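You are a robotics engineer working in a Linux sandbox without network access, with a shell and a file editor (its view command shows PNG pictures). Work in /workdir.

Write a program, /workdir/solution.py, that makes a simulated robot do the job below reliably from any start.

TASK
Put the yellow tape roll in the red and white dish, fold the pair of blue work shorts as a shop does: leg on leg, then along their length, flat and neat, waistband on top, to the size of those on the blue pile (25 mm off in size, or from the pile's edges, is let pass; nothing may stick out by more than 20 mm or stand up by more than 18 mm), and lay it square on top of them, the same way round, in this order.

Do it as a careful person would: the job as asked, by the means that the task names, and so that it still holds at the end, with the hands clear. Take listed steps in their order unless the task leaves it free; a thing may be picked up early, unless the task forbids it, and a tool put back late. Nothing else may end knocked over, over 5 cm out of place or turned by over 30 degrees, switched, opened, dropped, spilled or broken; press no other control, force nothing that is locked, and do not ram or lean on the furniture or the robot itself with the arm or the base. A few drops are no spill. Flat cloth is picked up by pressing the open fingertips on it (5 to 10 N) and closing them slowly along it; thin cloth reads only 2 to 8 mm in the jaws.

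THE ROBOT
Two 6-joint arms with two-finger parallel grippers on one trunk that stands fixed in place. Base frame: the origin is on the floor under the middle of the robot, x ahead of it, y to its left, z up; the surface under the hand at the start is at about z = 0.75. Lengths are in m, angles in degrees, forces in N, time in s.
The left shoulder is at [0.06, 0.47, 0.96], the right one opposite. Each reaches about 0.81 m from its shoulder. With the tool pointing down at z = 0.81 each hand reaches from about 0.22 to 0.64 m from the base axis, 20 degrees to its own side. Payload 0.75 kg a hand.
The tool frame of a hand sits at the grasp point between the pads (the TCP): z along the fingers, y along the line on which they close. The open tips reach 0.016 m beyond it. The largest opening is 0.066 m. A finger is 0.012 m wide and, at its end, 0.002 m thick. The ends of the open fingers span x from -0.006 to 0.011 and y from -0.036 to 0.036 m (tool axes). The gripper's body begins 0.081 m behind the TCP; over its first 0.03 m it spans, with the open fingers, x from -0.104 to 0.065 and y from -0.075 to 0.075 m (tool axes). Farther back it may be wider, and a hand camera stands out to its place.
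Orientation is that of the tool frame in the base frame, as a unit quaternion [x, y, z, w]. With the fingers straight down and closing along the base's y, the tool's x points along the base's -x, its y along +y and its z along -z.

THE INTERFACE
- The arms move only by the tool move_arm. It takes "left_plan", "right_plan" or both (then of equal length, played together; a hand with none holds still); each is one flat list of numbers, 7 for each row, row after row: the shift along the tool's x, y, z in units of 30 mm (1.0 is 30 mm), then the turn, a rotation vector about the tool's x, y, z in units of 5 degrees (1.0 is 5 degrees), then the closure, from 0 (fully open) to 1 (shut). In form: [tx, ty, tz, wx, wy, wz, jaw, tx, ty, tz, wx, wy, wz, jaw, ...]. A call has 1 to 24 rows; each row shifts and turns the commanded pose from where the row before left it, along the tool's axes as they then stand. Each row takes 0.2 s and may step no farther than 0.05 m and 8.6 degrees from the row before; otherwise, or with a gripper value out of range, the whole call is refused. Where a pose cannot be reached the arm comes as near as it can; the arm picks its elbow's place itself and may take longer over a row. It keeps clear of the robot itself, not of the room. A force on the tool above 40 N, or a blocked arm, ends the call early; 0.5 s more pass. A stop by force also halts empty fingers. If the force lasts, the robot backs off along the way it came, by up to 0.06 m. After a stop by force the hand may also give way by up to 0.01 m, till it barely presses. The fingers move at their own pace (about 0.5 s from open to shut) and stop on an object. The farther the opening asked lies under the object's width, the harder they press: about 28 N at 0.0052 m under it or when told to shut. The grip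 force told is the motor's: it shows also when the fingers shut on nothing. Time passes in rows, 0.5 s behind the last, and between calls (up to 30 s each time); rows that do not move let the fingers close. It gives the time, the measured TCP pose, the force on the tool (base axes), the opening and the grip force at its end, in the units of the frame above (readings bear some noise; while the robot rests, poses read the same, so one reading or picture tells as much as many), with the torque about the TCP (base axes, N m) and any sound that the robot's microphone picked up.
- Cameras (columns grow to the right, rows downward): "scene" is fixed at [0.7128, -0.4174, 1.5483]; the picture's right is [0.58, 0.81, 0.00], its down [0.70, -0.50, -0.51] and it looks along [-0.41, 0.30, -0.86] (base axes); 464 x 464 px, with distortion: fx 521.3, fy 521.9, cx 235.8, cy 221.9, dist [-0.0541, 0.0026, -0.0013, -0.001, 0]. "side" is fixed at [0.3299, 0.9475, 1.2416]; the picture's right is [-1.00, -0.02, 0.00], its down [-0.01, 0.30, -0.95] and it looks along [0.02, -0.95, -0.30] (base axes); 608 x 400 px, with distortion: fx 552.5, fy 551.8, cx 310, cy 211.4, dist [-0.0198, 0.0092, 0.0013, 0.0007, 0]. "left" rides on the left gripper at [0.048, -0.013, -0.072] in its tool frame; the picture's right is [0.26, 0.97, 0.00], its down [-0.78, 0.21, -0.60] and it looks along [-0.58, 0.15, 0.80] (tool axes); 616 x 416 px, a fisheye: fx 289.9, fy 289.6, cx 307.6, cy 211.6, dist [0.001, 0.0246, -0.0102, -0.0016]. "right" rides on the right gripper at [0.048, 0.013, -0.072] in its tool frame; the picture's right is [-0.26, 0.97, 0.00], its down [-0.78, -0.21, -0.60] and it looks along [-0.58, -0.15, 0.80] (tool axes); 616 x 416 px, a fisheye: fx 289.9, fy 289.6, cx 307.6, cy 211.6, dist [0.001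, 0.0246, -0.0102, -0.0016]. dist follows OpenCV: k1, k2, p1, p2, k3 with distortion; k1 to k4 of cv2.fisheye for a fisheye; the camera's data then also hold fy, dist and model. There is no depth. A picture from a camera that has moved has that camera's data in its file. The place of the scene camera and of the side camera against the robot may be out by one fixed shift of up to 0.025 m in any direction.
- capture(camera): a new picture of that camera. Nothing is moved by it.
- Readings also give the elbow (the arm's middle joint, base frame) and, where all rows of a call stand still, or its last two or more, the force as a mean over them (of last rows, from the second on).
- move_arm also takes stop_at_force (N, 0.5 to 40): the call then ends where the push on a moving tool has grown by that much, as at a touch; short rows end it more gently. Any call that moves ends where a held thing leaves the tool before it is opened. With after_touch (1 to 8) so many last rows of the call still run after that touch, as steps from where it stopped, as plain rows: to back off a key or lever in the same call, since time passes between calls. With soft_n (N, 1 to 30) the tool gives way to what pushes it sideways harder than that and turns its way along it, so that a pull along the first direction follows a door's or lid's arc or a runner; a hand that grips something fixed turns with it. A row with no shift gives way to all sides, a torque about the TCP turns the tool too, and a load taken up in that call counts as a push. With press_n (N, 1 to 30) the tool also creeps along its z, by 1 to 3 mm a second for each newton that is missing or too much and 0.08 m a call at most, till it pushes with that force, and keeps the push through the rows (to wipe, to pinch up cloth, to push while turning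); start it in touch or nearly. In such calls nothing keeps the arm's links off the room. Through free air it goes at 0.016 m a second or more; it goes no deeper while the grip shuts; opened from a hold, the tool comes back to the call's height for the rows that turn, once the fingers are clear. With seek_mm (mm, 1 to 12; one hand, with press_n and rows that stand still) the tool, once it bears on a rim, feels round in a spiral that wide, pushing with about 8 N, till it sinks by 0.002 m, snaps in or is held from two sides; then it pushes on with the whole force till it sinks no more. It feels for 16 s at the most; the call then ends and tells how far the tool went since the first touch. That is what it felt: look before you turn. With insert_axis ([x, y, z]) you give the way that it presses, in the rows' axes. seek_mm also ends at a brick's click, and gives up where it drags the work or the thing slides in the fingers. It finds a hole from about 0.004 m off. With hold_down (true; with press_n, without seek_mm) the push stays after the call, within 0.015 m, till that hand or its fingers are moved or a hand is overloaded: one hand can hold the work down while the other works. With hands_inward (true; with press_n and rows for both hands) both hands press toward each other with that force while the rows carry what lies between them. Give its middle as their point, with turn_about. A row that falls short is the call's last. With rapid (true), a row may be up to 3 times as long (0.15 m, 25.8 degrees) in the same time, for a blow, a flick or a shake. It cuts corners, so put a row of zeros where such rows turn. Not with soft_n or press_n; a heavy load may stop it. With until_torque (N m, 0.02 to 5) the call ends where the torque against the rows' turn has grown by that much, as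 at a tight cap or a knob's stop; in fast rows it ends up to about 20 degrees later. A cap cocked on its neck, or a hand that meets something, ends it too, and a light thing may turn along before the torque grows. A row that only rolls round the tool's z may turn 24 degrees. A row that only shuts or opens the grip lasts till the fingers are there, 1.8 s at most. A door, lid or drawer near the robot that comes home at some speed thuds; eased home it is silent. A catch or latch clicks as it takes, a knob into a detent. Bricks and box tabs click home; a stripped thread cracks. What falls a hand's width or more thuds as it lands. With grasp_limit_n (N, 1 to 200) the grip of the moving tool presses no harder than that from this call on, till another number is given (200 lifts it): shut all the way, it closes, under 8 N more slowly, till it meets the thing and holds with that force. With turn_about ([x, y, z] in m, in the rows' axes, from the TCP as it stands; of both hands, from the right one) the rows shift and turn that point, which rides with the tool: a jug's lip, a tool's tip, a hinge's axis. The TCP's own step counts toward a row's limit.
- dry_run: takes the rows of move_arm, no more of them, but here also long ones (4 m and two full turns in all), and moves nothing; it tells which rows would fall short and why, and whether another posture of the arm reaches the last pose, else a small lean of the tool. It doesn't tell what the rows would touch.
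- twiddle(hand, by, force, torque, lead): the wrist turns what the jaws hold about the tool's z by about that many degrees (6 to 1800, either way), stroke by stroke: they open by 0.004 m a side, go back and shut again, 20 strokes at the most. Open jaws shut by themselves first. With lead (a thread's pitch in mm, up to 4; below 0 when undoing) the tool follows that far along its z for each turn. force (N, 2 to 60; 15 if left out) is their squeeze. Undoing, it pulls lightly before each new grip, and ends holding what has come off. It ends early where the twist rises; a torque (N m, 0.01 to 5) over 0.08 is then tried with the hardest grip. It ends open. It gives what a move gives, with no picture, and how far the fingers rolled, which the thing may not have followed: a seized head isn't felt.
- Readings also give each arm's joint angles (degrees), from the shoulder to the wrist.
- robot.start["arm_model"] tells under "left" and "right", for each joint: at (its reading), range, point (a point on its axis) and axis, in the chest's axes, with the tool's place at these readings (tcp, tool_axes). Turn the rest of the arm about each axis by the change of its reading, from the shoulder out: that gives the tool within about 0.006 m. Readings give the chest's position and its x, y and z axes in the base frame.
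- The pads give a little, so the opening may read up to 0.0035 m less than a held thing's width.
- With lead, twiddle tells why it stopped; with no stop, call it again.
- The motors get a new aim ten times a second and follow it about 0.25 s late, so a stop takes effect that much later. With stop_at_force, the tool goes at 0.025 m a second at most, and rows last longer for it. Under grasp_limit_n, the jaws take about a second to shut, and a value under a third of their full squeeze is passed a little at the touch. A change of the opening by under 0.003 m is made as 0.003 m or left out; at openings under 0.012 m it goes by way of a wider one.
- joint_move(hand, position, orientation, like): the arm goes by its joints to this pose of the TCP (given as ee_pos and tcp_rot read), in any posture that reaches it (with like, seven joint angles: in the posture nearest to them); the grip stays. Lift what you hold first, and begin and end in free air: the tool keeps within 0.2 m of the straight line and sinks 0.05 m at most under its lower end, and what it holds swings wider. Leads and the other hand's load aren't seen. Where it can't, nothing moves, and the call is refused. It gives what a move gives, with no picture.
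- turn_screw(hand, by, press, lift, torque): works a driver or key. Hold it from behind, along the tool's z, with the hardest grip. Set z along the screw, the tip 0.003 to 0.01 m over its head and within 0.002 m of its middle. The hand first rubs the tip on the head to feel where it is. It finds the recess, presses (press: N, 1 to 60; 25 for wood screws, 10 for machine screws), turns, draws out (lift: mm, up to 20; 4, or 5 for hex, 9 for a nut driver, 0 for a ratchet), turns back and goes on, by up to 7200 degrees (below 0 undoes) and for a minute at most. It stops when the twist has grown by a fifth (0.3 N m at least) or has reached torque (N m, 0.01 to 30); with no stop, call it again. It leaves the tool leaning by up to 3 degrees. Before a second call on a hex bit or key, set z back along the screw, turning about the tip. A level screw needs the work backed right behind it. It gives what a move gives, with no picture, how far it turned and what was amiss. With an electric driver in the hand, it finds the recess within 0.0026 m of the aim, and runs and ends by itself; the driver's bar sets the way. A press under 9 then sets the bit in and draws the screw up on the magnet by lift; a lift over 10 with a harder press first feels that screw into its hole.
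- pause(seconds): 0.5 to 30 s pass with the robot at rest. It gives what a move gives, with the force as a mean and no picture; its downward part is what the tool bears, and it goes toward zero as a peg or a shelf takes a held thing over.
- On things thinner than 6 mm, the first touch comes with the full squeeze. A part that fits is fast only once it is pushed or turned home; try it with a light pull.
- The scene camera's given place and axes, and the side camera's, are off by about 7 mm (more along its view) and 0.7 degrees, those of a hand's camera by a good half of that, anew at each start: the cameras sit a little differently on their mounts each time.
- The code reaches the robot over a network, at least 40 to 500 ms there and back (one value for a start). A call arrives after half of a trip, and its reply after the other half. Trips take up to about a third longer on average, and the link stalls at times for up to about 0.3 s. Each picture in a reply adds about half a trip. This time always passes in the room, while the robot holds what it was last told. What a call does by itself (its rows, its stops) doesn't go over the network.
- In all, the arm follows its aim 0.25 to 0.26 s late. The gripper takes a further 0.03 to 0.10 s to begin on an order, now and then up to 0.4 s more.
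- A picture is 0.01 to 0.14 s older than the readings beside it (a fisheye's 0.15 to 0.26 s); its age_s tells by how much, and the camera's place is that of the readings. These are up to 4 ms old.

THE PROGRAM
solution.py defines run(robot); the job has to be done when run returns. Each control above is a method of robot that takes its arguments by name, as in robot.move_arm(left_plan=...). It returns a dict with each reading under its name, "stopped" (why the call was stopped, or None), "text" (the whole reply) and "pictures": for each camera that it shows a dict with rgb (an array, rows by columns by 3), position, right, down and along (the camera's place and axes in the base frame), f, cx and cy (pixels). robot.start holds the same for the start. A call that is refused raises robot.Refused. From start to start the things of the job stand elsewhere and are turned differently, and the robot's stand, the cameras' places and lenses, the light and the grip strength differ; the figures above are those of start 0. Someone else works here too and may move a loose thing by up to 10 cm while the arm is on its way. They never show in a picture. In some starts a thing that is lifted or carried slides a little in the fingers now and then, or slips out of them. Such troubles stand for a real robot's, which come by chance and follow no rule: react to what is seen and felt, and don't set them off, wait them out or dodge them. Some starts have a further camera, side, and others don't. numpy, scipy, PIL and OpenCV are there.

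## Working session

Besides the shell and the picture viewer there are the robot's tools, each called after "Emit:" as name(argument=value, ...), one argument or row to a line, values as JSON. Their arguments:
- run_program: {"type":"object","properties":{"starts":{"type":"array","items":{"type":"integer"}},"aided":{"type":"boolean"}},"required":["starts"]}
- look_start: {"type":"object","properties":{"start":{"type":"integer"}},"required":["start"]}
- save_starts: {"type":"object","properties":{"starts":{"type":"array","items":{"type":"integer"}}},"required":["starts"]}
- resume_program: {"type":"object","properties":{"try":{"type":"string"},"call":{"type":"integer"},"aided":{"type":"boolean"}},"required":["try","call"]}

Start 0 reads:
t: 0.0
left_ee_pos: [0.3534, -0.0091, 0.9554]
left_tcp_rot: [0.001, 1.0, 0.006, -0.004]
left_contact_force: [-0.6, 1.5, 0.1]
left_torque: [-0.04, -0.03, 0.02]
left_gripper_width: 0.0659
left_grip_force: 0.0
left_joint angles: [58.5, 50.3, 0.0, 30.3, 0.1, 100.3, 58.4]
left_elbow: [0.201, 0.2409, 1.106]
right_ee_pos: [0.3857, -0.3951, 1.0866]
right_tcp_rot: [-0.001, 1.0, -0.001, -0.004]
right_contact_force: [0.3, -0.2, 0.3]
right_torque: [0.03, -0.01, 0.01]
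right_gripper_width: 0.0659
right_grip_force: 0.0
right_joint angles: [13.0, -4.4, 0.0, 90.0, 0.0, 94.8, 12.8]
right_elbow: [0.096, -0.4621, 1.264]
chest position: [0.0, 0.0002, 0.96]
chest axes: [[1.0, -0.0002, 0.0], [0.0002, 1.0, 0.0], [0.0, 0.0, 1.0]]
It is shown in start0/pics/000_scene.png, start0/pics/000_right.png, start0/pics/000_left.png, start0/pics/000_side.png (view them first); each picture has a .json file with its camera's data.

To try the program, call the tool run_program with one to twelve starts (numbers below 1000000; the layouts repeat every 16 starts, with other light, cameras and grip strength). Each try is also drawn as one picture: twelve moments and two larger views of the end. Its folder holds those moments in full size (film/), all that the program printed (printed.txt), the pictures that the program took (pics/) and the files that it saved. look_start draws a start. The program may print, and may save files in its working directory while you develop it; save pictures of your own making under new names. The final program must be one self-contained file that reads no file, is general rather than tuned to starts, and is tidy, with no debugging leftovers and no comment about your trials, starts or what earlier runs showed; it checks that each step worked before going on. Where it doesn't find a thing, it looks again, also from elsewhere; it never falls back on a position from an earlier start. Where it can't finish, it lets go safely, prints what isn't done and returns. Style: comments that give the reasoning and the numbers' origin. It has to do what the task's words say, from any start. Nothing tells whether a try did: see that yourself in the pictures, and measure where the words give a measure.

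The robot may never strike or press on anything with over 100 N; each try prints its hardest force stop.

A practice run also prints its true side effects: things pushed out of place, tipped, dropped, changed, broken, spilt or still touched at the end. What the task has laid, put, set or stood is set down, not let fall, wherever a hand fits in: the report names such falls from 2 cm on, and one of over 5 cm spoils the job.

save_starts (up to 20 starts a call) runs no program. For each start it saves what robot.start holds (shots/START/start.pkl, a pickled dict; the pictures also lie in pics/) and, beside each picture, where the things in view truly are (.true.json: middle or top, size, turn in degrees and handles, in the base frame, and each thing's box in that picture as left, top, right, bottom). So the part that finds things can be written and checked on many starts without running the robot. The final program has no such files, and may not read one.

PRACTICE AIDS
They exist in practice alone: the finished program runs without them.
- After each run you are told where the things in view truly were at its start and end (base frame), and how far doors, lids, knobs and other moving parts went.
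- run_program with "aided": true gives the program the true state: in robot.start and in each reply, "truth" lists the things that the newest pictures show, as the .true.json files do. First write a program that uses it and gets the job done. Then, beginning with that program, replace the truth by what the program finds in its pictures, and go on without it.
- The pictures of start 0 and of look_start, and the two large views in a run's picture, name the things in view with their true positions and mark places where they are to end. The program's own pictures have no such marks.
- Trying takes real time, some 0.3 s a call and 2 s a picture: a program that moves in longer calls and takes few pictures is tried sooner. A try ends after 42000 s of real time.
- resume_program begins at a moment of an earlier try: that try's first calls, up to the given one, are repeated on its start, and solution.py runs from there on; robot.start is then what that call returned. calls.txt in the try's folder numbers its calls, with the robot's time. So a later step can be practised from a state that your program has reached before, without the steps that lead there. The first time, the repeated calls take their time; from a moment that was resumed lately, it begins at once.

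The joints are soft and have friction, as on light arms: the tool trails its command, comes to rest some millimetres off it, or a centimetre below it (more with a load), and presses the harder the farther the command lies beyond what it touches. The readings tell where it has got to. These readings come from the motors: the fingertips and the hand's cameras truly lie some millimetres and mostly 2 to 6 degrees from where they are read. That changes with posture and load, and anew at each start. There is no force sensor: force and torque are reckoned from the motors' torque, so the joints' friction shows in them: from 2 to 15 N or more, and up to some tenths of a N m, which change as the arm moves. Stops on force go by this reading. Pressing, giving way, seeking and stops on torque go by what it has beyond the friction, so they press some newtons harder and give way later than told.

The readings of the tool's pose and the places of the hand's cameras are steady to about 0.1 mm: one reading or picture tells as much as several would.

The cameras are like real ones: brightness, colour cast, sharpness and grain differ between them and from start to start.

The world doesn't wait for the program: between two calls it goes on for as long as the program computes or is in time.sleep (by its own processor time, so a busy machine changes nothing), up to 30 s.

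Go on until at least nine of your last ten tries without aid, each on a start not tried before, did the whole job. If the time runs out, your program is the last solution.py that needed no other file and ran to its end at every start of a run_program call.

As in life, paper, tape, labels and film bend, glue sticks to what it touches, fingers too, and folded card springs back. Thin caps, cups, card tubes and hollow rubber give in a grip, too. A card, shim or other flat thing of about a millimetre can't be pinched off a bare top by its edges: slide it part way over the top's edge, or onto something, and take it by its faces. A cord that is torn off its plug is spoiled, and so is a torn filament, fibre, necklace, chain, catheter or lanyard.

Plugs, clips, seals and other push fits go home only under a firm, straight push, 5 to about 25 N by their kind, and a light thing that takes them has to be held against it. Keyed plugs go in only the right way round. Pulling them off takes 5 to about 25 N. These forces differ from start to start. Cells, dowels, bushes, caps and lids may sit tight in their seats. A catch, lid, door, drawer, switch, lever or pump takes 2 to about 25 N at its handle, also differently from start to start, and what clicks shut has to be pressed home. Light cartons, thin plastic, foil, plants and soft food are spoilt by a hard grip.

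```bash
cd /workdir; ls -laR . | head -50; for f in start0/pics/*.json; do echo $f; cat $f; echo; done; nproc; free -g; python3 -c "import numpy,scipy,cv2,sys;print(sys.version,numpy.__version__,scipy.__version__,cv2.__version__)"; pip list 2>/dev/null
```

```text
.:
total 16
drwxr-xr-x  4 agent agent 4096 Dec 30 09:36 .
drwxr-xr-x 22 root  root  4096 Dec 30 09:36 ..
drwxr-xr-x  2 agent agent 4096 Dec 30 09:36 pics
drwxr-xr-x  3 agent agent 4096 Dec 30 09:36 start0

./pics:
total 8
drwxr-xr-x 2 agent agent 4096 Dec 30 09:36 .
drwxr-xr-x 4 agent agent 4096 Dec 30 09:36 ..

./start0:
total 12
drwxr-xr-x 3 agent agent 4096 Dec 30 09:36 .
drwxr-xr-x 4 agent agent 4096 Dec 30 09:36 ..
drwxr-xr-x 2 agent agent 4096 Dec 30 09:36 pics

./start0/pics:
total 1288
drwxr-xr-x 2 agent agent   4096 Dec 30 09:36 .
drwxr-xr-x 3 agent agent   4096 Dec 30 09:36 ..
-rw-r--r-- 1 agent agent    274 Jan  1  1970 000_left.json
-rw-r--r-- 1 agent agent 383041 Jan  1  1970 000_left.png
-rw-r--r-- 1 agent agent    277 Jan  1  1970 000_right.json
-rw-r--r-- 1 agent agent 304803 Jan  1  1970 000_right.png
-rw-r--r-- 1 agent agent    277 Jan  1  1970 000_scene.json
-rw-r--r-- 1 agent agent 311574 Jan  1  1970 000_scene.png
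-rw-r--r-- 1 agent agent    276 Jan  1  1970 000_side.json
-rw-r--r-- 1 agent agent 283449 Jan  1  1970 000_side.png
start0/pics/000_left.json
{"position": [0.3052, -0.0231, 1.0286], "right": [-0.2535, 0.9673, 0.0138], "down": [0.7818, 0.1965, 0.5918], "along": [0.5697, 0.1607, -0.806], "f": 289.9, "cx": 307.6, "cy": 211.6, "fy": 289.6, "dist": [0.001, 0.0246, -0.0102, -0.0016], "model": "fisheye", "age_s": 0.231}
start0/pics/000_right.json
{"position": [0.3373, -0.3823, 1.1595], "right": [0.2545, 0.9671, -0.0039], "down": [0.7802, -0.2029, 0.5917], "along": [0.5713, -0.1536, -0.8062], "f": 289.9, "cx": 307.6, "cy": 211.6, "fy": 289.6, "dist": [0.001, 0.0246, -0.0102, -0.0016], "model": "fisheye", "age_s": 0.208}
start0/pics/000_scene.json
{"position": [0.7128, -0.4174, 1.5483], "right": [0.5807, 0.8141, 0.0], "down": [0.7005, -0.4997, -0.5096], "along": [-0.4148, 0.2959, -0.8604], "f": 521.3, "cx": 235.8, "cy": 221.9, "fy": 521.9, "dist": [-0.0541, 0.0026, -0.0013, -0.001, 0], "model": "radial", "age_s": 0.058}
start0/pics/000_side.json
{"position": [0.3299, 0.9475, 1.2416], "right": [-0.9999, -0.0165, 0.0], "down": [-0.005, 0.3038, -0.9527], "along": [0.0158, -0.9526, -0.3039], "f": 552.5, "cx": 310.0, "cy": 211.4, "fy": 551.8, "dist": [-0.0198, 0.0092, 0.0013, 0.0007, 0], "model": "radial", "age_s": 0.057}
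2
               total        used        free      shared  buff/cache   available
Mem:               3           0           3           0           0           3
Swap:              0           0           0
3.13.15 (main, Aug  5 2026, 12:25:43) [GCC 15.3.0] 2.3.5 1.16.1 4.12.0
```

View /workdir/start0/pics/000_scene.png

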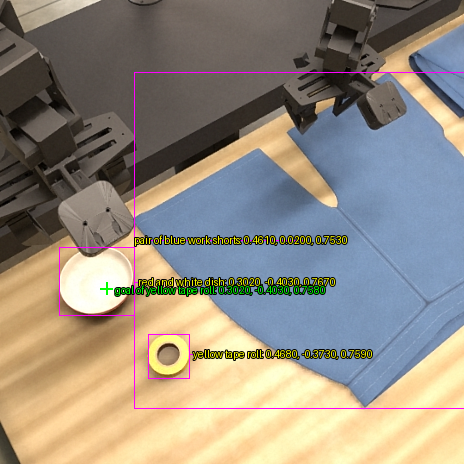

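View /workdir/start0/pics/000_right.png

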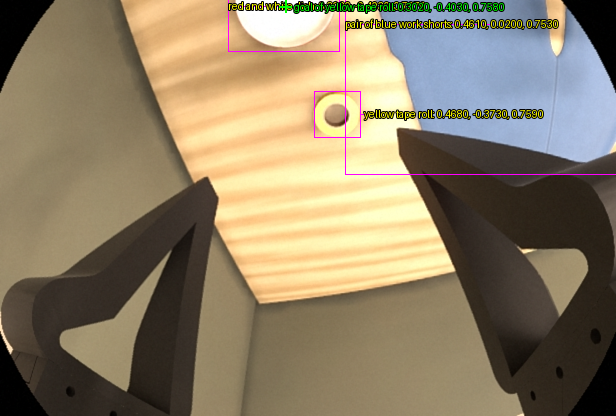

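View /workdir/start0/pics/000_left.png

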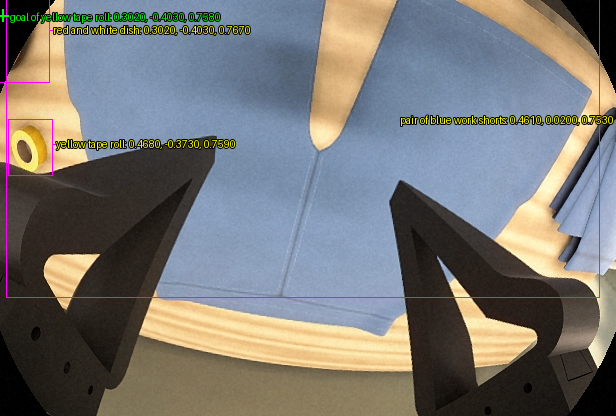

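View /workdir/start0/pics/000_side.png

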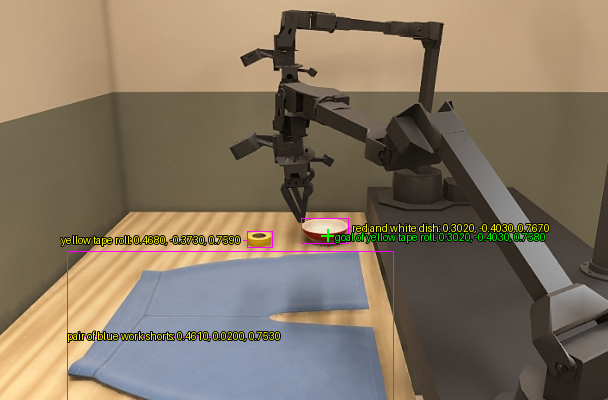

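Emit:
save_starts(
  starts=[0,1,2,3,4,5,6,7,8,9,10,11,12,13,14,15],
)

```text
shots/0: start.pkl, pics/000_scene.true.json, pics/000_right.true.json, pics/000_left.true.json, pics/000_side.true.json
shots/1: start.pkl, pics/000_scene.true.json, pics/000_right.true.json, pics/000_left.true.json, pics/000_side.true.json
shots/2: start.pkl, pics/000_scene.true.json, pics/000_right.true.json, pics/000_left.true.json, pics/000_side.true.json
shots/3: start.pkl, pics/000_scene.true.json, pics/000_right.true.json, pics/000_left.true.json, pics/000_side.true.json
shots/4: start.pkl, pics/000_scene.true.json, pics/000_right.true.json, pics/000_left.true.json, pics/000_side.true.json
shots/5: start.pkl, pics/000_scene.true.json, pics/000_right.true.json, pics/000_left.true.json, pics/000_side.true.json
shots/6: start.pkl, pics/000_scene.true.json, pics/000_right.true.json, pics/000_left.true.json, pics/000_side.true.json
shots/7: start.pkl, pics/000_scene.true.json, pics/000_right.true.json, pics/000_left.true.json, pics/000_side.true.json
shots/8: start.pkl, pics/000_scene.true.json, pics/000_right.true.json, pics/000_left.true.json, pics/000_side.true.json
shots/9: start.pkl, pics/000_scene.true.json, pics/000_right.true.json, pics/000_left.true.json, pics/000_side.true.json
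shots/10: start.pkl, pics/000_scene.true.json, pics/000_right.true.json, pics/000_left.true.json, pics/000_side.true.json
shots/11: start.pkl, pics/000_scene.true.json, pics/000_right.true.json, pics/000_left.true.json, pics/000_side.true.json
shots/12: start.pkl, pics/000_scene.true.json, pics/000_right.true.json, pics/000_left.true.json, pics/000_side.true.json
shots/13: start.pkl, pics/000_scene.true.json, pics/000_right.true.json, pics/000_left.true.json, pics/000_side.true.json
shots/14: start.pkl, pics/000_scene.true.json, pics/000_right.true.json, pics/000_left.true.json, pics/000_side.true.json
shots/15: start.pkl, pics/000_scene.true.json, pics/000_right.true.json, pics/000_left.true.json, pics/000_side.true.json
```

```bash
cd /workdir; ls -R . | head -80
```

```text
.:
pics
shots
start0

./pics:

./shots:
0
1
10
11
12
13
14
15
2
3
4
5
6
7
8
9

./shots/0:
pics
start.pkl

./shots/0/pics:
000_left.json
000_left.png
000_left.true.json
000_right.json
000_right.png
000_right.true.json
000_scene.json
000_scene.png
000_scene.true.json
000_side.json
000_side.png
000_side.true.json

./shots/1:
pics
start.pkl

./shots/1/pics:
000_left.json
000_left.png
000_left.true.json
000_right.json
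000_right.png
000_right.true.json
000_scene.json
000_scene.png
000_scene.true.json
000_side.json
000_side.png
000_side.true.json

./shots/10:
pics
start.pkl

./shots/10/pics:
000_left.json
000_left.png
000_left.true.json
000_right.json
000_right.png
000_right.true.json
000_scene.json
000_scene.png
000_scene.true.json
000_side.json
000_side.png
000_side.true.json

./shots/11:
```

```bash
cd /workdir; cat shots/0/pics/000_scene.true.json; echo; python3 -c "
import pickle,json
import numpy as np
d=pickle.load(open('shots/0/start.pkl','rb'))
for k,v in d.items():
    if k=='pictures':
        for c,p in v.items(): print(c,{a:(b.shape if a=='rgb' else b) for a,b in p.items()})
    else: print(k,repr(v)[:3000])
"
```

```text
{"time_s": 0.0, "things": [{"name": "yellow tape roll", "centre": [0.468, -0.373, 0.759], "size": [0.062, 0.062, 0.019], "yaw": -129.0, "tilt": 0, "foot_top_z": [0.75, 0.769], "box": [148, 334, 189, 378]}, {"name": "pocket dish", "top": [0.302, -0.403, 0.758], "size": [0.064, 0.064], "yaw": -93.0}, {"name": "pair of blue work shorts", "centre": [0.461, 0.02, 0.753], "corners": [[0.703, -0.178, 0.757], [0.702, 0.214, 0.761], [0.223, 0.337, 0.756], [0.223, -0.297, 0.756]], "top_z": 0.768, "own_corners": [[0.223, 0.337, 0.756], [0.223, -0.297, 0.756], [0.703, -0.178, 0.757], [0.702, 0.214, 0.761]], "lies_open": 1.0, "neck": [0.703, 0.02, 0.752], "box": [134, 72, 481, 408]}, {"name": "red and white dish", "centre": [0.302, -0.403, 0.767], "size": [0.12, 0.117, 0.035], "yaw": -93.0, "tilt": 0, "foot_top_z": [0.75, 0.785], "box": [59, 247, 134, 315]}]}
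stopped None
text 't: 0.0\nleft_ee_pos: [0.3534, -0.0091, 0.9554]\nleft_tcp_rot: [0.001, 1.0, 0.006, -0.004]\nleft_contact_force: [-0.6, 1.5, 0.1]\nleft_torque: [-0.04, -0.03, 0.02]\nleft_gripper_width: 0.0659\nleft_grip_force: 0.0\nleft_joint angles: [58.5, 50.3, 0.0, 30.3, 0.1, 100.3, 58.4]\nleft_elbow: [0.201, 0.2409, 1.106]\nright_ee_pos: [0.3857, -0.3951, 1.0866]\nright_tcp_rot: [-0.001, 1.0, -0.001, -0.004]\nright_contact_force: [0.3, -0.2, 0.3]\nright_torque: [0.03, -0.01, 0.01]\nright_gripper_width: 0.0659\nright_grip_force: 0.0\nright_joint angles: [13.0, -4.4, 0.0, 90.0, 0.0, 94.8, 12.8]\nright_elbow: [0.096, -0.4621, 1.264]\nchest position: [0.0, 0.0002, 0.96]\nchest axes: [[1.0, -0.0002, 0.0], [0.0002, 1.0, 0.0], [0.0, 0.0, 1.0]]'
t 0.0
left_ee_pos [0.3534, -0.0091, 0.9554]
left_tcp_rot [0.001, 1.0, 0.006, -0.004]
left_contact_force [-0.6, 1.5, 0.1]
left_torque [-0.04, -0.03, 0.02]
left_gripper_width 0.0659
left_grip_force 0.0
left_joint angles [58.5, 50.3, 0.0, 30.3, 0.1, 100.3, 58.4]
left_elbow [0.201, 0.2409, 1.106]
right_ee_pos [0.3857, -0.3951, 1.0866]
right_tcp_rot [-0.001, 1.0, -0.001, -0.004]
right_contact_force [0.3, -0.2, 0.3]
right_torque [0.03, -0.01, 0.01]
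right_gripper_width 0.0659
right_grip_force 0.0
right_joint angles [13.0, -4.4, 0.0, 90.0, 0.0, 94.8, 12.8]
right_elbow [0.096, -0.4621, 1.264]
chest position [0.0, 0.0002, 0.96]
chest axes [[1.0, -0.0002, 0.0], [0.0002, 1.0, 0.0], [0.0, 0.0, 1.0]]
scene {'position': array([ 0.7128, -0.4174,  1.5483]), 'right': array([0.5807, 0.8141, 0.    ]), 'down': array([ 0.7005, -0.4997, -0.5096]), 'along': array([-0.4148,  0.2959, -0.8604]), 'f': 521.3, 'cx': 235.8, 'cy': 221.9, 'fy': 521.9, 'dist': array([-0.0541,  0.0026, -0.0013, -0.001 ,  0.    ]), 'model': 'radial', 'age_s': 0.058, 'rgb': (464, 464, 3)}
right {'position': array([ 0.3373, -0.3823,  1.1595]), 'right': array([ 0.2545,  0.9671, -0.0039]), 'down': array([ 0.7802, -0.2029,  0.5917]), 'along': array([ 0.5713, -0.1536, -0.8062]), 'f': 289.9, 'cx': 307.6, 'cy': 211.6, 'fy': 289.6, 'dist': array([ 0.001 ,  0.0246, -0.0102, -0.0016]), 'model': 'fisheye', 'age_s': 0.208, 'rgb': (416, 616, 3)}
left {'position': array([ 0.3052, -0.0231,  1.0286]), 'right': array([-0.2535,  0.9673,  0.0138]), 'down': array([0.7818, 0.1965, 0.5918]), 'along': array([ 0.5697,  0.1607, -0.806 ]), 'f': 289.9, 'cx': 307.6, 'cy': 211.6, 'fy': 289.6, 'dist': array([ 0.001 ,  0.0246, -0.0102, -0.0016]), 'model': 'fisheye', 'age_s': 0.231, 'rgb': (416, 616, 3)}
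side {'position': array([0.3299, 0.9475, 1.2416]), 'right': array([-0.9999, -0.0165,  0.    ]), 'down': array([-0.005 ,  0.3038, -0.9527]), 'along': array([ 0.0158, -0.9526, -0.3039]), 'f': 552.5, 'cx': 310.0, 'cy': 211.4, 'fy': 551.8, 'dist': array([-0.0198,  0.0092,  0.0013,  0.0007,  0.    ]), 'model': 'radial', 'age_s': 0.057, 'rgb': (400, 608, 3)}
arm_model {'left': {'at': [58.48, 50.26, 0.0, 30.32, 0.12, 100.29, 58.35], 'range': [[-175.0, 175.0], [-104.0, 70.0], [0.0, 0.0], [2.0, 178.0], [-175.0, 175.0], [-105.0, 126.0], [-175.0, 175.0]], 'point': [[0.06, 0.47, -0.0481], [0.06, 0.47, 0.0], [0.06, 0.47, 0.0], [0.2005, 0.2409, 0.146], [0.3037, 0.0727, 0.1787], [0.3553, -0.0114, 0.1951], [0.3542, -0.0101, 0.0904]], 'axis': [[0.0, 0.0, -1.0], [0.8524, 0.5229, 0.0], [0.0, 0.0, 0.0], [0.8524, 0.5229, 0.0], [-0.5158, 0.8409, -0.1637], [0.8526, 0.5226, -0.002], [0.0097, -0.0119, 0.9999]], 'slides': [False, False, False, False, False, False, False], 'tcp': [0.3534, -0.009, -0.0046], 'tool_axes': [[-1.0, 0.0016, 0.0089], [0.0017, 0.9999, 0.0119], [-0.0089, 0.0119, -0.9999]]}, 'right': {'at': [12.97, -4.36, 0.0, 90.03, -0.02, 94.78, 12.79], 'range': [[-175.0, 175.0], [-104.0, 70.0], [0.0, 0.0], [2.0, 178.0], [-175.0, 175.0], [-105.0, 126.0], [-175.0, 175.0]], 'point': [[0.06, -0.47, -0.048], [0.06, -0.47, 0.0], [0.06, -0.47, 0.0], [0.0956, -0.4618, 0.3037], [0.29, -0.417, 0.3188], [0.3871, -0.3946, 0.3263], [0.3863, -0.3949, 0.2216]], 'axis': [[0.0, 0.0, 1.0], [-0.2245, 0.9745, 0.0], [0.0, 0.0, 0.0], [-0.2245, 0.9745, 0.0], [0.9717, 0.2238, 0.0756], [-0.2245, 0.9745, -0.0003], [-0.0075, -0.0021, -1.0]], 'slides': [False, False, False, False, False, False, False], 'tcp': [0.3857, -0.3951, 0.1266], 'tool_axes': [[-1.0, -0.0023, 0.0067], [-0.0023, 1.0, -0.0021], [-0.0067, -0.0021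, -1.0]]}}
```

```bash
cd /workdir; python3 -c "
import json,glob,pickle
for s in range(16):
    seen={}
    for f in sorted(glob.glob(f'shots/{s}/pics/*.true.json')):
        t=json.load(open(f))
        for o in (t if isinstance(t,list) else t.get('things',t)):
            seen[o['name']]={k:v for k,v in o.items() if k not in('box','name')}
    d=pickle.load(open(f'shots/{s}/start.pkl','rb'))
    print(s,d['left_ee_pos'],d['right_ee_pos'],d['pictures']['scene']['position'],list(d['pictures']))
    for k,v in seen.items(): print('   ',k,v)
"
```

```text
0 [0.3534, -0.0091, 0.9554] [0.3857, -0.3951, 1.0866] [ 0.7128 -0.4174  1.5483] ['scene', 'right', 'left', 'side']
    yellow tape roll {'centre': [0.468, -0.373, 0.759], 'size': [0.062, 0.062, 0.019], 'yaw': -129.0, 'tilt': 0, 'foot_top_z': [0.75, 0.769]}
    pocket dish {'top': [0.302, -0.403, 0.758], 'size': [0.064, 0.064], 'yaw': -93.0}
    pair of blue work shorts {'centre': [0.461, 0.02, 0.753], 'corners': [[0.703, -0.178, 0.757], [0.702, 0.214, 0.761], [0.223, 0.337, 0.756], [0.223, -0.297, 0.756]], 'top_z': 0.768, 'own_corners': [[0.223, 0.337, 0.756], [0.223, -0.297, 0.756], [0.703, -0.178, 0.757], [0.702, 0.214, 0.761]], 'lies_open': 1.0, 'neck': [0.703, 0.02, 0.752]}
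    red and white dish {'centre': [0.302, -0.403, 0.767], 'size': [0.12, 0.117, 0.035], 'yaw': -93.0, 'tilt': 0, 'foot_top_z': [0.75, 0.785]}
1 [0.3539, -0.0133, 0.9547] [0.3597, -0.372, 0.9894] [0.5737 0.2942 1.4875] ['scene', 'right', 'left', 'side']
    yellow tape roll {'centre': [0.492, -0.317, 0.759], 'size': [0.062, 0.062, 0.019], 'yaw': -62.0, 'tilt': 0, 'foot_top_z': [0.75, 0.769]}
    pocket dish {'top': [0.304, -0.387, 0.758], 'size': [0.064, 0.064], 'yaw': -103.0}
    pair of blue work shorts {'centre': [0.461, 0.02, 0.753], 'corners': [[0.703, -0.178, 0.757], [0.702, 0.215, 0.761], [0.223, 0.337, 0.756], [0.223, -0.297, 0.756]], 'top_z': 0.768, 'own_corners': [[0.223, 0.337, 0.756], [0.223, -0.297, 0.756], [0.703, -0.178, 0.757], [0.702, 0.215, 0.761]], 'lies_open': 1.0, 'neck': [0.703, 0.02, 0.752]}
    red and white dish {'centre': [0.304, -0.387, 0.767], 'size': [0.12, 0.117, 0.035], 'yaw': -103.0, 'tilt': 0, 'foot_top_z': [0.75, 0.785]}
2 [0.2885, -0.0223, 0.9553] [0.3565, -0.3134, 1.037] [ 0.6493 -0.4583  1.4945] ['scene', 'right', 'left', 'side']
    yellow tape roll {'centre': [0.426, -0.334, 0.759], 'size': [0.062, 0.062, 0.019], 'yaw': -81.0, 'tilt': 0, 'foot_top_z': [0.75, 0.769]}
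    pocket dish {'top': [0.293, -0.393, 0.758], 'size': [0.064, 0.064], 'yaw': -81.0}
    pair of blue work shorts {'centre': [0.461, 0.02, 0.753], 'corners': [[0.703, -0.178, 0.757], [0.702, 0.214, 0.761], [0.223, 0.337, 0.756], [0.223, -0.297, 0.756]], 'top_z': 0.768, 'own_corners': [[0.223, 0.337, 0.756], [0.223, -0.297, 0.756], [0.703, -0.178, 0.757], [0.702, 0.214, 0.761]], 'lies_open': 1.0, 'neck': [0.703, 0.02, 0.752]}
    red and white dish {'centre': [0.293, -0.393, 0.767], 'size': [0.12, 0.117, 0.035], 'yaw': -81.0, 'tilt': 0, 'foot_top_z': [0.75, 0.785]}
3 [0.3522, 0.0364, 0.9787] [0.3432, -0.3378, 1.029] [0.6287 0.4216 1.3479] ['scene', 'right', 'left', 'side']
    yellow tape roll {'centre': [0.533, -0.314, 0.759], 'size': [0.062, 0.062, 0.019], 'yaw': -88.0, 'tilt': 0, 'foot_top_z': [0.75, 0.769]}
    pocket dish {'top': [0.308, -0.374, 0.758], 'size': [0.064, 0.064], 'yaw': -96.0}
    pair of blue work shorts {'centre': [0.461, 0.02, 0.753], 'corners': [[0.703, -0.178, 0.757], [0.702, 0.214, 0.761], [0.223, 0.337, 0.756], [0.223, -0.297, 0.756]], 'top_z': 0.768, 'own_corners': [[0.223, 0.337, 0.756], [0.223, -0.297, 0.756], [0.703, -0.178, 0.757], [0.702, 0.214, 0.761]], 'lies_open': 1.0, 'neck': [0.703, 0.02, 0.752]}
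    red and white dish {'centre': [0.308, -0.374, 0.767], 'size': [0.12, 0.117, 0.035], 'yaw': -96.0, 'tilt': 0, 'foot_top_z': [0.75, 0.785]}
4 [0.289, -0.0167, 0.9562] [0.3826, -0.4556, 1.052] [0.4643 0.3811 1.4781] ['scene', 'right', 'left', 'side']
    yellow tape roll {'centre': [0.529, -0.353, 0.759], 'size': [0.062, 0.062, 0.019], 'yaw': -111.0, 'tilt': 0, 'foot_top_z': [0.75, 0.769]}
    pocket dish {'top': [0.298, -0.395, 0.758], 'size': [0.064, 0.064], 'yaw': -80.0}
    pair of blue work shorts {'centre': [0.461, 0.02, 0.753], 'corners': [[0.703, -0.178, 0.757], [0.702, 0.215, 0.761], [0.223, 0.337, 0.756], [0.223, -0.297, 0.756]], 'top_z': 0.768, 'own_corners': [[0.223, 0.337, 0.756], [0.223, -0.297, 0.756], [0.703, -0.178, 0.757], [0.702, 0.215, 0.761]], 'lies_open': 1.0, 'neck': [0.703, 0.02, 0.752]}
    red and white dish {'centre': [0.298, -0.395, 0.767], 'size': [0.12, 0.117, 0.035], 'yaw': -80.0, 'tilt': 0, 'foot_top_z': [0.75, 0.785]}
5 [0.3532, 0.0213, 0.9979] [0.3803, -0.3559, 0.9907] [0.2613 0.5327 1.2974] ['scene', 'right', 'left', 'side']
    yellow tape roll {'centre': [0.545, -0.309, 0.759], 'size': [0.062, 0.062, 0.019], 'yaw': -59.0, 'tilt': 0, 'foot_top_z': [0.75, 0.769]}
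    pocket dish {'top': [0.271, -0.401, 0.758], 'size': [0.064, 0.064], 'yaw': -105.0}
    pair of blue work shorts {'centre': [0.461, 0.02, 0.753], 'corners': [[0.703, -0.178, 0.757], [0.702, 0.215, 0.761], [0.223, 0.337, 0.756], [0.223, -0.297, 0.756]], 'top_z': 0.768, 'own_corners': [[0.223, 0.337, 0.756], [0.223, -0.297, 0.756], [0.703, -0.178, 0.757], [0.702, 0.215, 0.761]], 'lies_open': 1.0, 'neck': [0.703, 0.02, 0.752]}
    red and white dish {'centre': [0.271, -0.401, 0.767], 'size': [0.12, 0.117, 0.035], 'yaw': -105.0, 'tilt': 0, 'foot_top_z': [0.75, 0.785]}
6 [0.2872, 0.0368, 1.0391] [0.331, -0.348, 1.0812] [0.5721 0.2115 1.5373] ['scene', 'right', 'left', 'side']
    yellow tape roll {'centre': [0.515, -0.305, 0.759], 'size': [0.062, 0.062, 0.019], 'yaw': -96.0, 'tilt': 0, 'foot_top_z': [0.75, 0.769]}
    pocket dish {'top': [0.28, -0.403, 0.758], 'size': [0.064, 0.064], 'yaw': -98.0}
    pair of blue work shorts {'centre': [0.461, 0.02, 0.753], 'corners': [[0.703, -0.178, 0.757], [0.702, 0.215, 0.761], [0.223, 0.337, 0.756], [0.223, -0.297, 0.756]], 'top_z': 0.768, 'own_corners': [[0.223, 0.337, 0.756], [0.223, -0.297, 0.756], [0.703, -0.178, 0.757], [0.702, 0.215, 0.761]], 'lies_open': 1.0, 'neck': [0.703, 0.02, 0.752]}
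    red and white dish {'centre': [0.28, -0.403, 0.767], 'size': [0.12, 0.117, 0.035], 'yaw': -98.0, 'tilt': 0, 'foot_top_z': [0.75, 0.785]}
7 [0.3536, -0.0162, 0.953] [0.4234, -0.4277, 1.0571] [0.6244 0.259  1.5113] ['scene', 'right', 'left', 'side']
    yellow tape roll {'centre': [0.46, -0.39, 0.759], 'size': [0.062, 0.062, 0.019], 'yaw': -86.0, 'tilt': 0, 'foot_top_z': [0.75, 0.769]}
    pocket dish {'top': [0.28, -0.411, 0.758], 'size': [0.064, 0.064], 'yaw': -102.0}
    pair of blue work shorts {'centre': [0.461, 0.02, 0.753], 'corners': [[0.703, -0.178, 0.757], [0.702, 0.214, 0.761], [0.223, 0.337, 0.756], [0.223, -0.297, 0.756]], 'top_z': 0.768, 'own_corners': [[0.223, 0.337, 0.756], [0.223, -0.297, 0.756], [0.703, -0.178, 0.757], [0.702, 0.214, 0.761]], 'lies_open': 1.0, 'neck': [0.703, 0.02, 0.752]}
    red and white dish {'centre': [0.28, -0.411, 0.767], 'size': [0.12, 0.117, 0.035], 'yaw': -102.0, 'tilt': 0, 'foot_top_z': [0.75, 0.785]}
8 [0.3537, 0.0167, 0.9927] [0.3331, -0.3748, 0.9808] [0.6638 0.3296 1.4232] ['scene', 'right', 'left', 'side']
    yellow tape roll {'centre': [0.447, -0.381, 0.759], 'size': [0.062, 0.062, 0.019], 'yaw': -121.0, 'tilt': 0, 'foot_top_z': [0.75, 0.769]}
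    pocket dish {'top': [0.267, -0.413, 0.758], 'size': [0.064, 0.064], 'yaw': -102.0}
    pair of blue work shorts {'centre': [0.461, 0.02, 0.753], 'corners': [[0.703, -0.178, 0.757], [0.702, 0.215, 0.761], [0.223, 0.337, 0.756], [0.223, -0.297, 0.756]], 'top_z': 0.768, 'own_corners': [[0.223, 0.337, 0.756], [0.223, -0.297, 0.756], [0.703, -0.178, 0.757], [0.702, 0.215, 0.761]], 'lies_open': 1.0, 'neck': [0.703, 0.02, 0.752]}
    red and white dish {'centre': [0.267, -0.413, 0.767], 'size': [0.12, 0.117, 0.035], 'yaw': -102.0, 'tilt': 0, 'foot_top_z': [0.75, 0.785]}
9 [0.3535, 0.0095, 0.9547] [0.3011, -0.3446, 1.0174] [0.6853 0.1255 1.4989] ['scene', 'right', 'left', 'side']
    yellow tape roll {'centre': [0.459, -0.309, 0.759], 'size': [0.062, 0.062, 0.019], 'yaw': -74.0, 'tilt': 0, 'foot_top_z': [0.75, 0.769]}
    pocket dish {'top': [0.3, -0.409, 0.758], 'size': [0.064, 0.064], 'yaw': -96.0}
    pair of blue work shorts {'centre': [0.461, 0.02, 0.753], 'corners': [[0.703, -0.178, 0.757], [0.702, 0.215, 0.761], [0.223, 0.337, 0.756], [0.223, -0.297, 0.756]], 'top_z': 0.768, 'own_corners': [[0.223, 0.337, 0.756], [0.223, -0.297, 0.756], [0.703, -0.178, 0.757], [0.702, 0.215, 0.761]], 'lies_open': 1.0, 'neck': [0.703, 0.02, 0.752]}
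    red and white dish {'centre': [0.3, -0.409, 0.767], 'size': [0.12, 0.117, 0.035], 'yaw': -96.0, 'tilt': 0, 'foot_top_z': [0.75, 0.785]}
10 [0.3537, 0.0007, 0.9549] [0.331, -0.3847, 1.0348] [0.6715 0.2961 1.4449] ['scene', 'right', 'left', 'side']
    yellow tape roll {'centre': [0.472, -0.365, 0.759], 'size': [0.062, 0.062, 0.019], 'yaw': -118.0, 'tilt': 0, 'foot_top_z': [0.75, 0.769]}
    pocket dish {'top': [0.277, -0.418, 0.758], 'size': [0.064, 0.064], 'yaw': -84.0}
    pair of blue work shorts {'centre': [0.461, 0.02, 0.753], 'corners': [[0.703, -0.178, 0.757], [0.702, 0.215, 0.761], [0.223, 0.337, 0.756], [0.223, -0.297, 0.756]], 'top_z': 0.768, 'own_corners': [[0.223, 0.337, 0.756], [0.223, -0.297, 0.756], [0.703, -0.178, 0.757], [0.702, 0.215, 0.761]], 'lies_open': 1.0, 'neck': [0.703, 0.02, 0.752]}
    red and white dish {'centre': [0.277, -0.418, 0.767], 'size': [0.12, 0.117, 0.035], 'yaw': -84.0, 'tilt': 0, 'foot_top_z': [0.75, 0.785]}
11 [0.3536, 0.0243, 1.0047] [0.3974, -0.3627, 1.0512] [0.6897 0.3202 1.3873] ['scene', 'right', 'left', 'side']
    yellow tape roll {'centre': [0.499, -0.321, 0.759], 'size': [0.062, 0.062, 0.019], 'yaw': -73.0, 'tilt': 0, 'foot_top_z': [0.75, 0.769]}
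    pocket dish {'top': [0.301, -0.389, 0.758], 'size': [0.064, 0.064], 'yaw': -126.0}
    pair of blue work shorts {'centre': [0.461, 0.02, 0.753], 'corners': [[0.703, -0.178, 0.757], [0.702, 0.214, 0.761], [0.223, 0.337, 0.756], [0.223, -0.297, 0.756]], 'top_z': 0.768, 'own_corners': [[0.223, 0.337, 0.756], [0.223, -0.297, 0.756], [0.703, -0.178, 0.757], [0.702, 0.214, 0.761]], 'lies_open': 1.0, 'neck': [0.703, 0.02, 0.752]}
    red and white dish {'centre': [0.301, -0.389, 0.767], 'size': [0.12, 0.117, 0.035], 'yaw': -126.0, 'tilt': 0, 'foot_top_z': [0.75, 0.785]}
12 [0.3537, -0.0103, 0.9553] [0.3088, -0.3541, 1.0518] [0.6973 0.2416 1.4405] ['scene', 'right', 'left', 'side']
    yellow tape roll {'centre': [0.495, -0.333, 0.759], 'size': [0.062, 0.062, 0.019], 'yaw': -98.0, 'tilt': 0, 'foot_top_z': [0.75, 0.769]}
    pocket dish {'top': [0.279, -0.415, 0.758], 'size': [0.064, 0.064], 'yaw': -112.0}
    pair of blue work shorts {'centre': [0.461, 0.02, 0.753], 'corners': [[0.703, -0.178, 0.757], [0.702, 0.215, 0.761], [0.223, 0.337, 0.756], [0.223, -0.297, 0.756]], 'top_z': 0.768, 'own_corners': [[0.223, 0.337, 0.756], [0.223, -0.297, 0.756], [0.703, -0.178, 0.757], [0.702, 0.215, 0.761]], 'lies_open': 1.0, 'neck': [0.703, 0.02, 0.752]}
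    red and white dish {'centre': [0.279, -0.415, 0.767], 'size': [0.12, 0.117, 0.035], 'yaw': -112.0, 'tilt': 0, 'foot_top_z': [0.75, 0.785]}
13 [0.2878, -0.0282, 0.9552] [0.3777, -0.3414, 1.0399] [0.4181 0.3705 1.5313] ['scene', 'right', 'left', 'side']
    yellow tape roll {'centre': [0.482, -0.406, 0.759], 'size': [0.062, 0.062, 0.019], 'yaw': -99.0, 'tilt': 0, 'foot_top_z': [0.75, 0.769]}
    pocket dish {'top': [0.315, -0.411, 0.758], 'size': [0.064, 0.064], 'yaw': -88.0}
    pair of blue work shorts {'centre': [0.461, 0.02, 0.753], 'corners': [[0.703, -0.178, 0.757], [0.702, 0.215, 0.761], [0.223, 0.337, 0.756], [0.223, -0.297, 0.756]], 'top_z': 0.768, 'own_corners': [[0.223, 0.337, 0.756], [0.223, -0.297, 0.756], [0.703, -0.178, 0.757], [0.702, 0.215, 0.761]], 'lies_open': 1.0, 'neck': [0.703, 0.02, 0.752]}
    red and white dish {'centre': [0.315, -0.411, 0.767], 'size': [0.12, 0.117, 0.035], 'yaw': -88.0, 'tilt': 0, 'foot_top_z': [0.75, 0.785]}
14 [0.3537, -0.0001, 0.9548] [0.3333, -0.3007, 1.0718] [0.3251 0.3005 1.561 ] ['scene', 'right', 'left', 'side']
    yellow tape roll {'centre': [0.553, -0.302, 0.759], 'size': [0.062, 0.062, 0.019], 'yaw': -74.0, 'tilt': 0, 'foot_top_z': [0.75, 0.769]}
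    pocket dish {'top': [0.286, -0.391, 0.758], 'size': [0.064, 0.064], 'yaw': -97.0}
    pair of blue work shorts {'centre': [0.461, 0.02, 0.753], 'corners': [[0.703, -0.178, 0.757], [0.702, 0.215, 0.761], [0.223, 0.337, 0.756], [0.223, -0.297, 0.756]], 'top_z': 0.768, 'own_corners': [[0.223, 0.337, 0.756], [0.223, -0.297, 0.756], [0.703, -0.178, 0.757], [0.702, 0.215, 0.761]], 'lies_open': 1.0, 'neck': [0.703, 0.02, 0.752]}
    red and white dish {'centre': [0.286, -0.391, 0.767], 'size': [0.12, 0.117, 0.035], 'yaw': -97.0, 'tilt': 0, 'foot_top_z': [0.75, 0.785]}
15 [0.3521, 0.0366, 0.9914] [0.2813, -0.3409, 1.034] [0.7609 0.3108 1.3856] ['scene', 'right', 'left', 'side']
    yellow tape roll {'centre': [0.499, -0.348, 0.759], 'size': [0.062, 0.062, 0.019], 'yaw': -62.0, 'tilt': 0, 'foot_top_z': [0.75, 0.769]}
    pocket dish {'top': [0.313, -0.381, 0.758], 'size': [0.064, 0.064], 'yaw': -99.0}
    pair of blue work shorts {'centre': [0.461, 0.02, 0.753], 'corners': [[0.703, -0.178, 0.757], [0.702, 0.215, 0.761], [0.223, 0.337, 0.756], [0.223, -0.297, 0.756]], 'top_z': 0.768, 'own_corners': [[0.223, 0.337, 0.756], [0.223, -0.297, 0.756], [0.703, -0.178, 0.757], [0.702, 0.215, 0.761]], 'lies_open': 1.0, 'neck': [0.703, 0.02, 0.752]}
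    red and white dish {'centre': [0.313, -0.381, 0.767], 'size': [0.12, 0.117, 0.035], 'yaw': -99.0, 'tilt': 0, 'foot_top_z': [0.75, 0.785]}
```

```bash
cd /workdir; mkdir -p tmp; cat > tmp/mont.py <<'E'
import sys,cv2,numpy as np
def mont(ims,cols,out,scale=1.0):
    ims=[cv2.resize(i,None,fx=scale,fy=scale,interpolation=cv2.INTER_AREA) if scale!=1 else i for i in ims]
    h=max(i.shape[0] for i in ims);w=max(i.shape[1] for i in ims)
    rows=(len(ims)+cols-1)//cols
    M=np.zeros((rows*h,cols*w,3),np.uint8)
    for k,i in enumerate(ims):
        M[k//cols*h:k//cols*h+i.shape[0],k%cols*w:k%cols*w+i.shape[1]]=i
    cv2.imwrite(out,M)
if __name__=='__main__':
    out=sys.argv[1];cols=int(sys.argv[2]);sc=float(sys.argv[3])
    mont([cv2.imread(f) for f in sys.argv[4:]],cols,out,sc)
E
python3 tmp/mont.py tmp/m_scene.png 4 0.9 $(for s in $(seq 0 15); do echo shots/$s/pics/000_scene.png; done)
python3 tmp/mont.py tmp/m_left.png 4 0.7 $(for s in $(seq 0 15); do echo shots/$s/pics/000_left.png; done)
python3 tmp/mont.py tmp/m_side.png 4 0.7 $(for s in $(seq 0 15); do echo shots/$s/pics/000_side.png; done)
```

```text
(no output)
```

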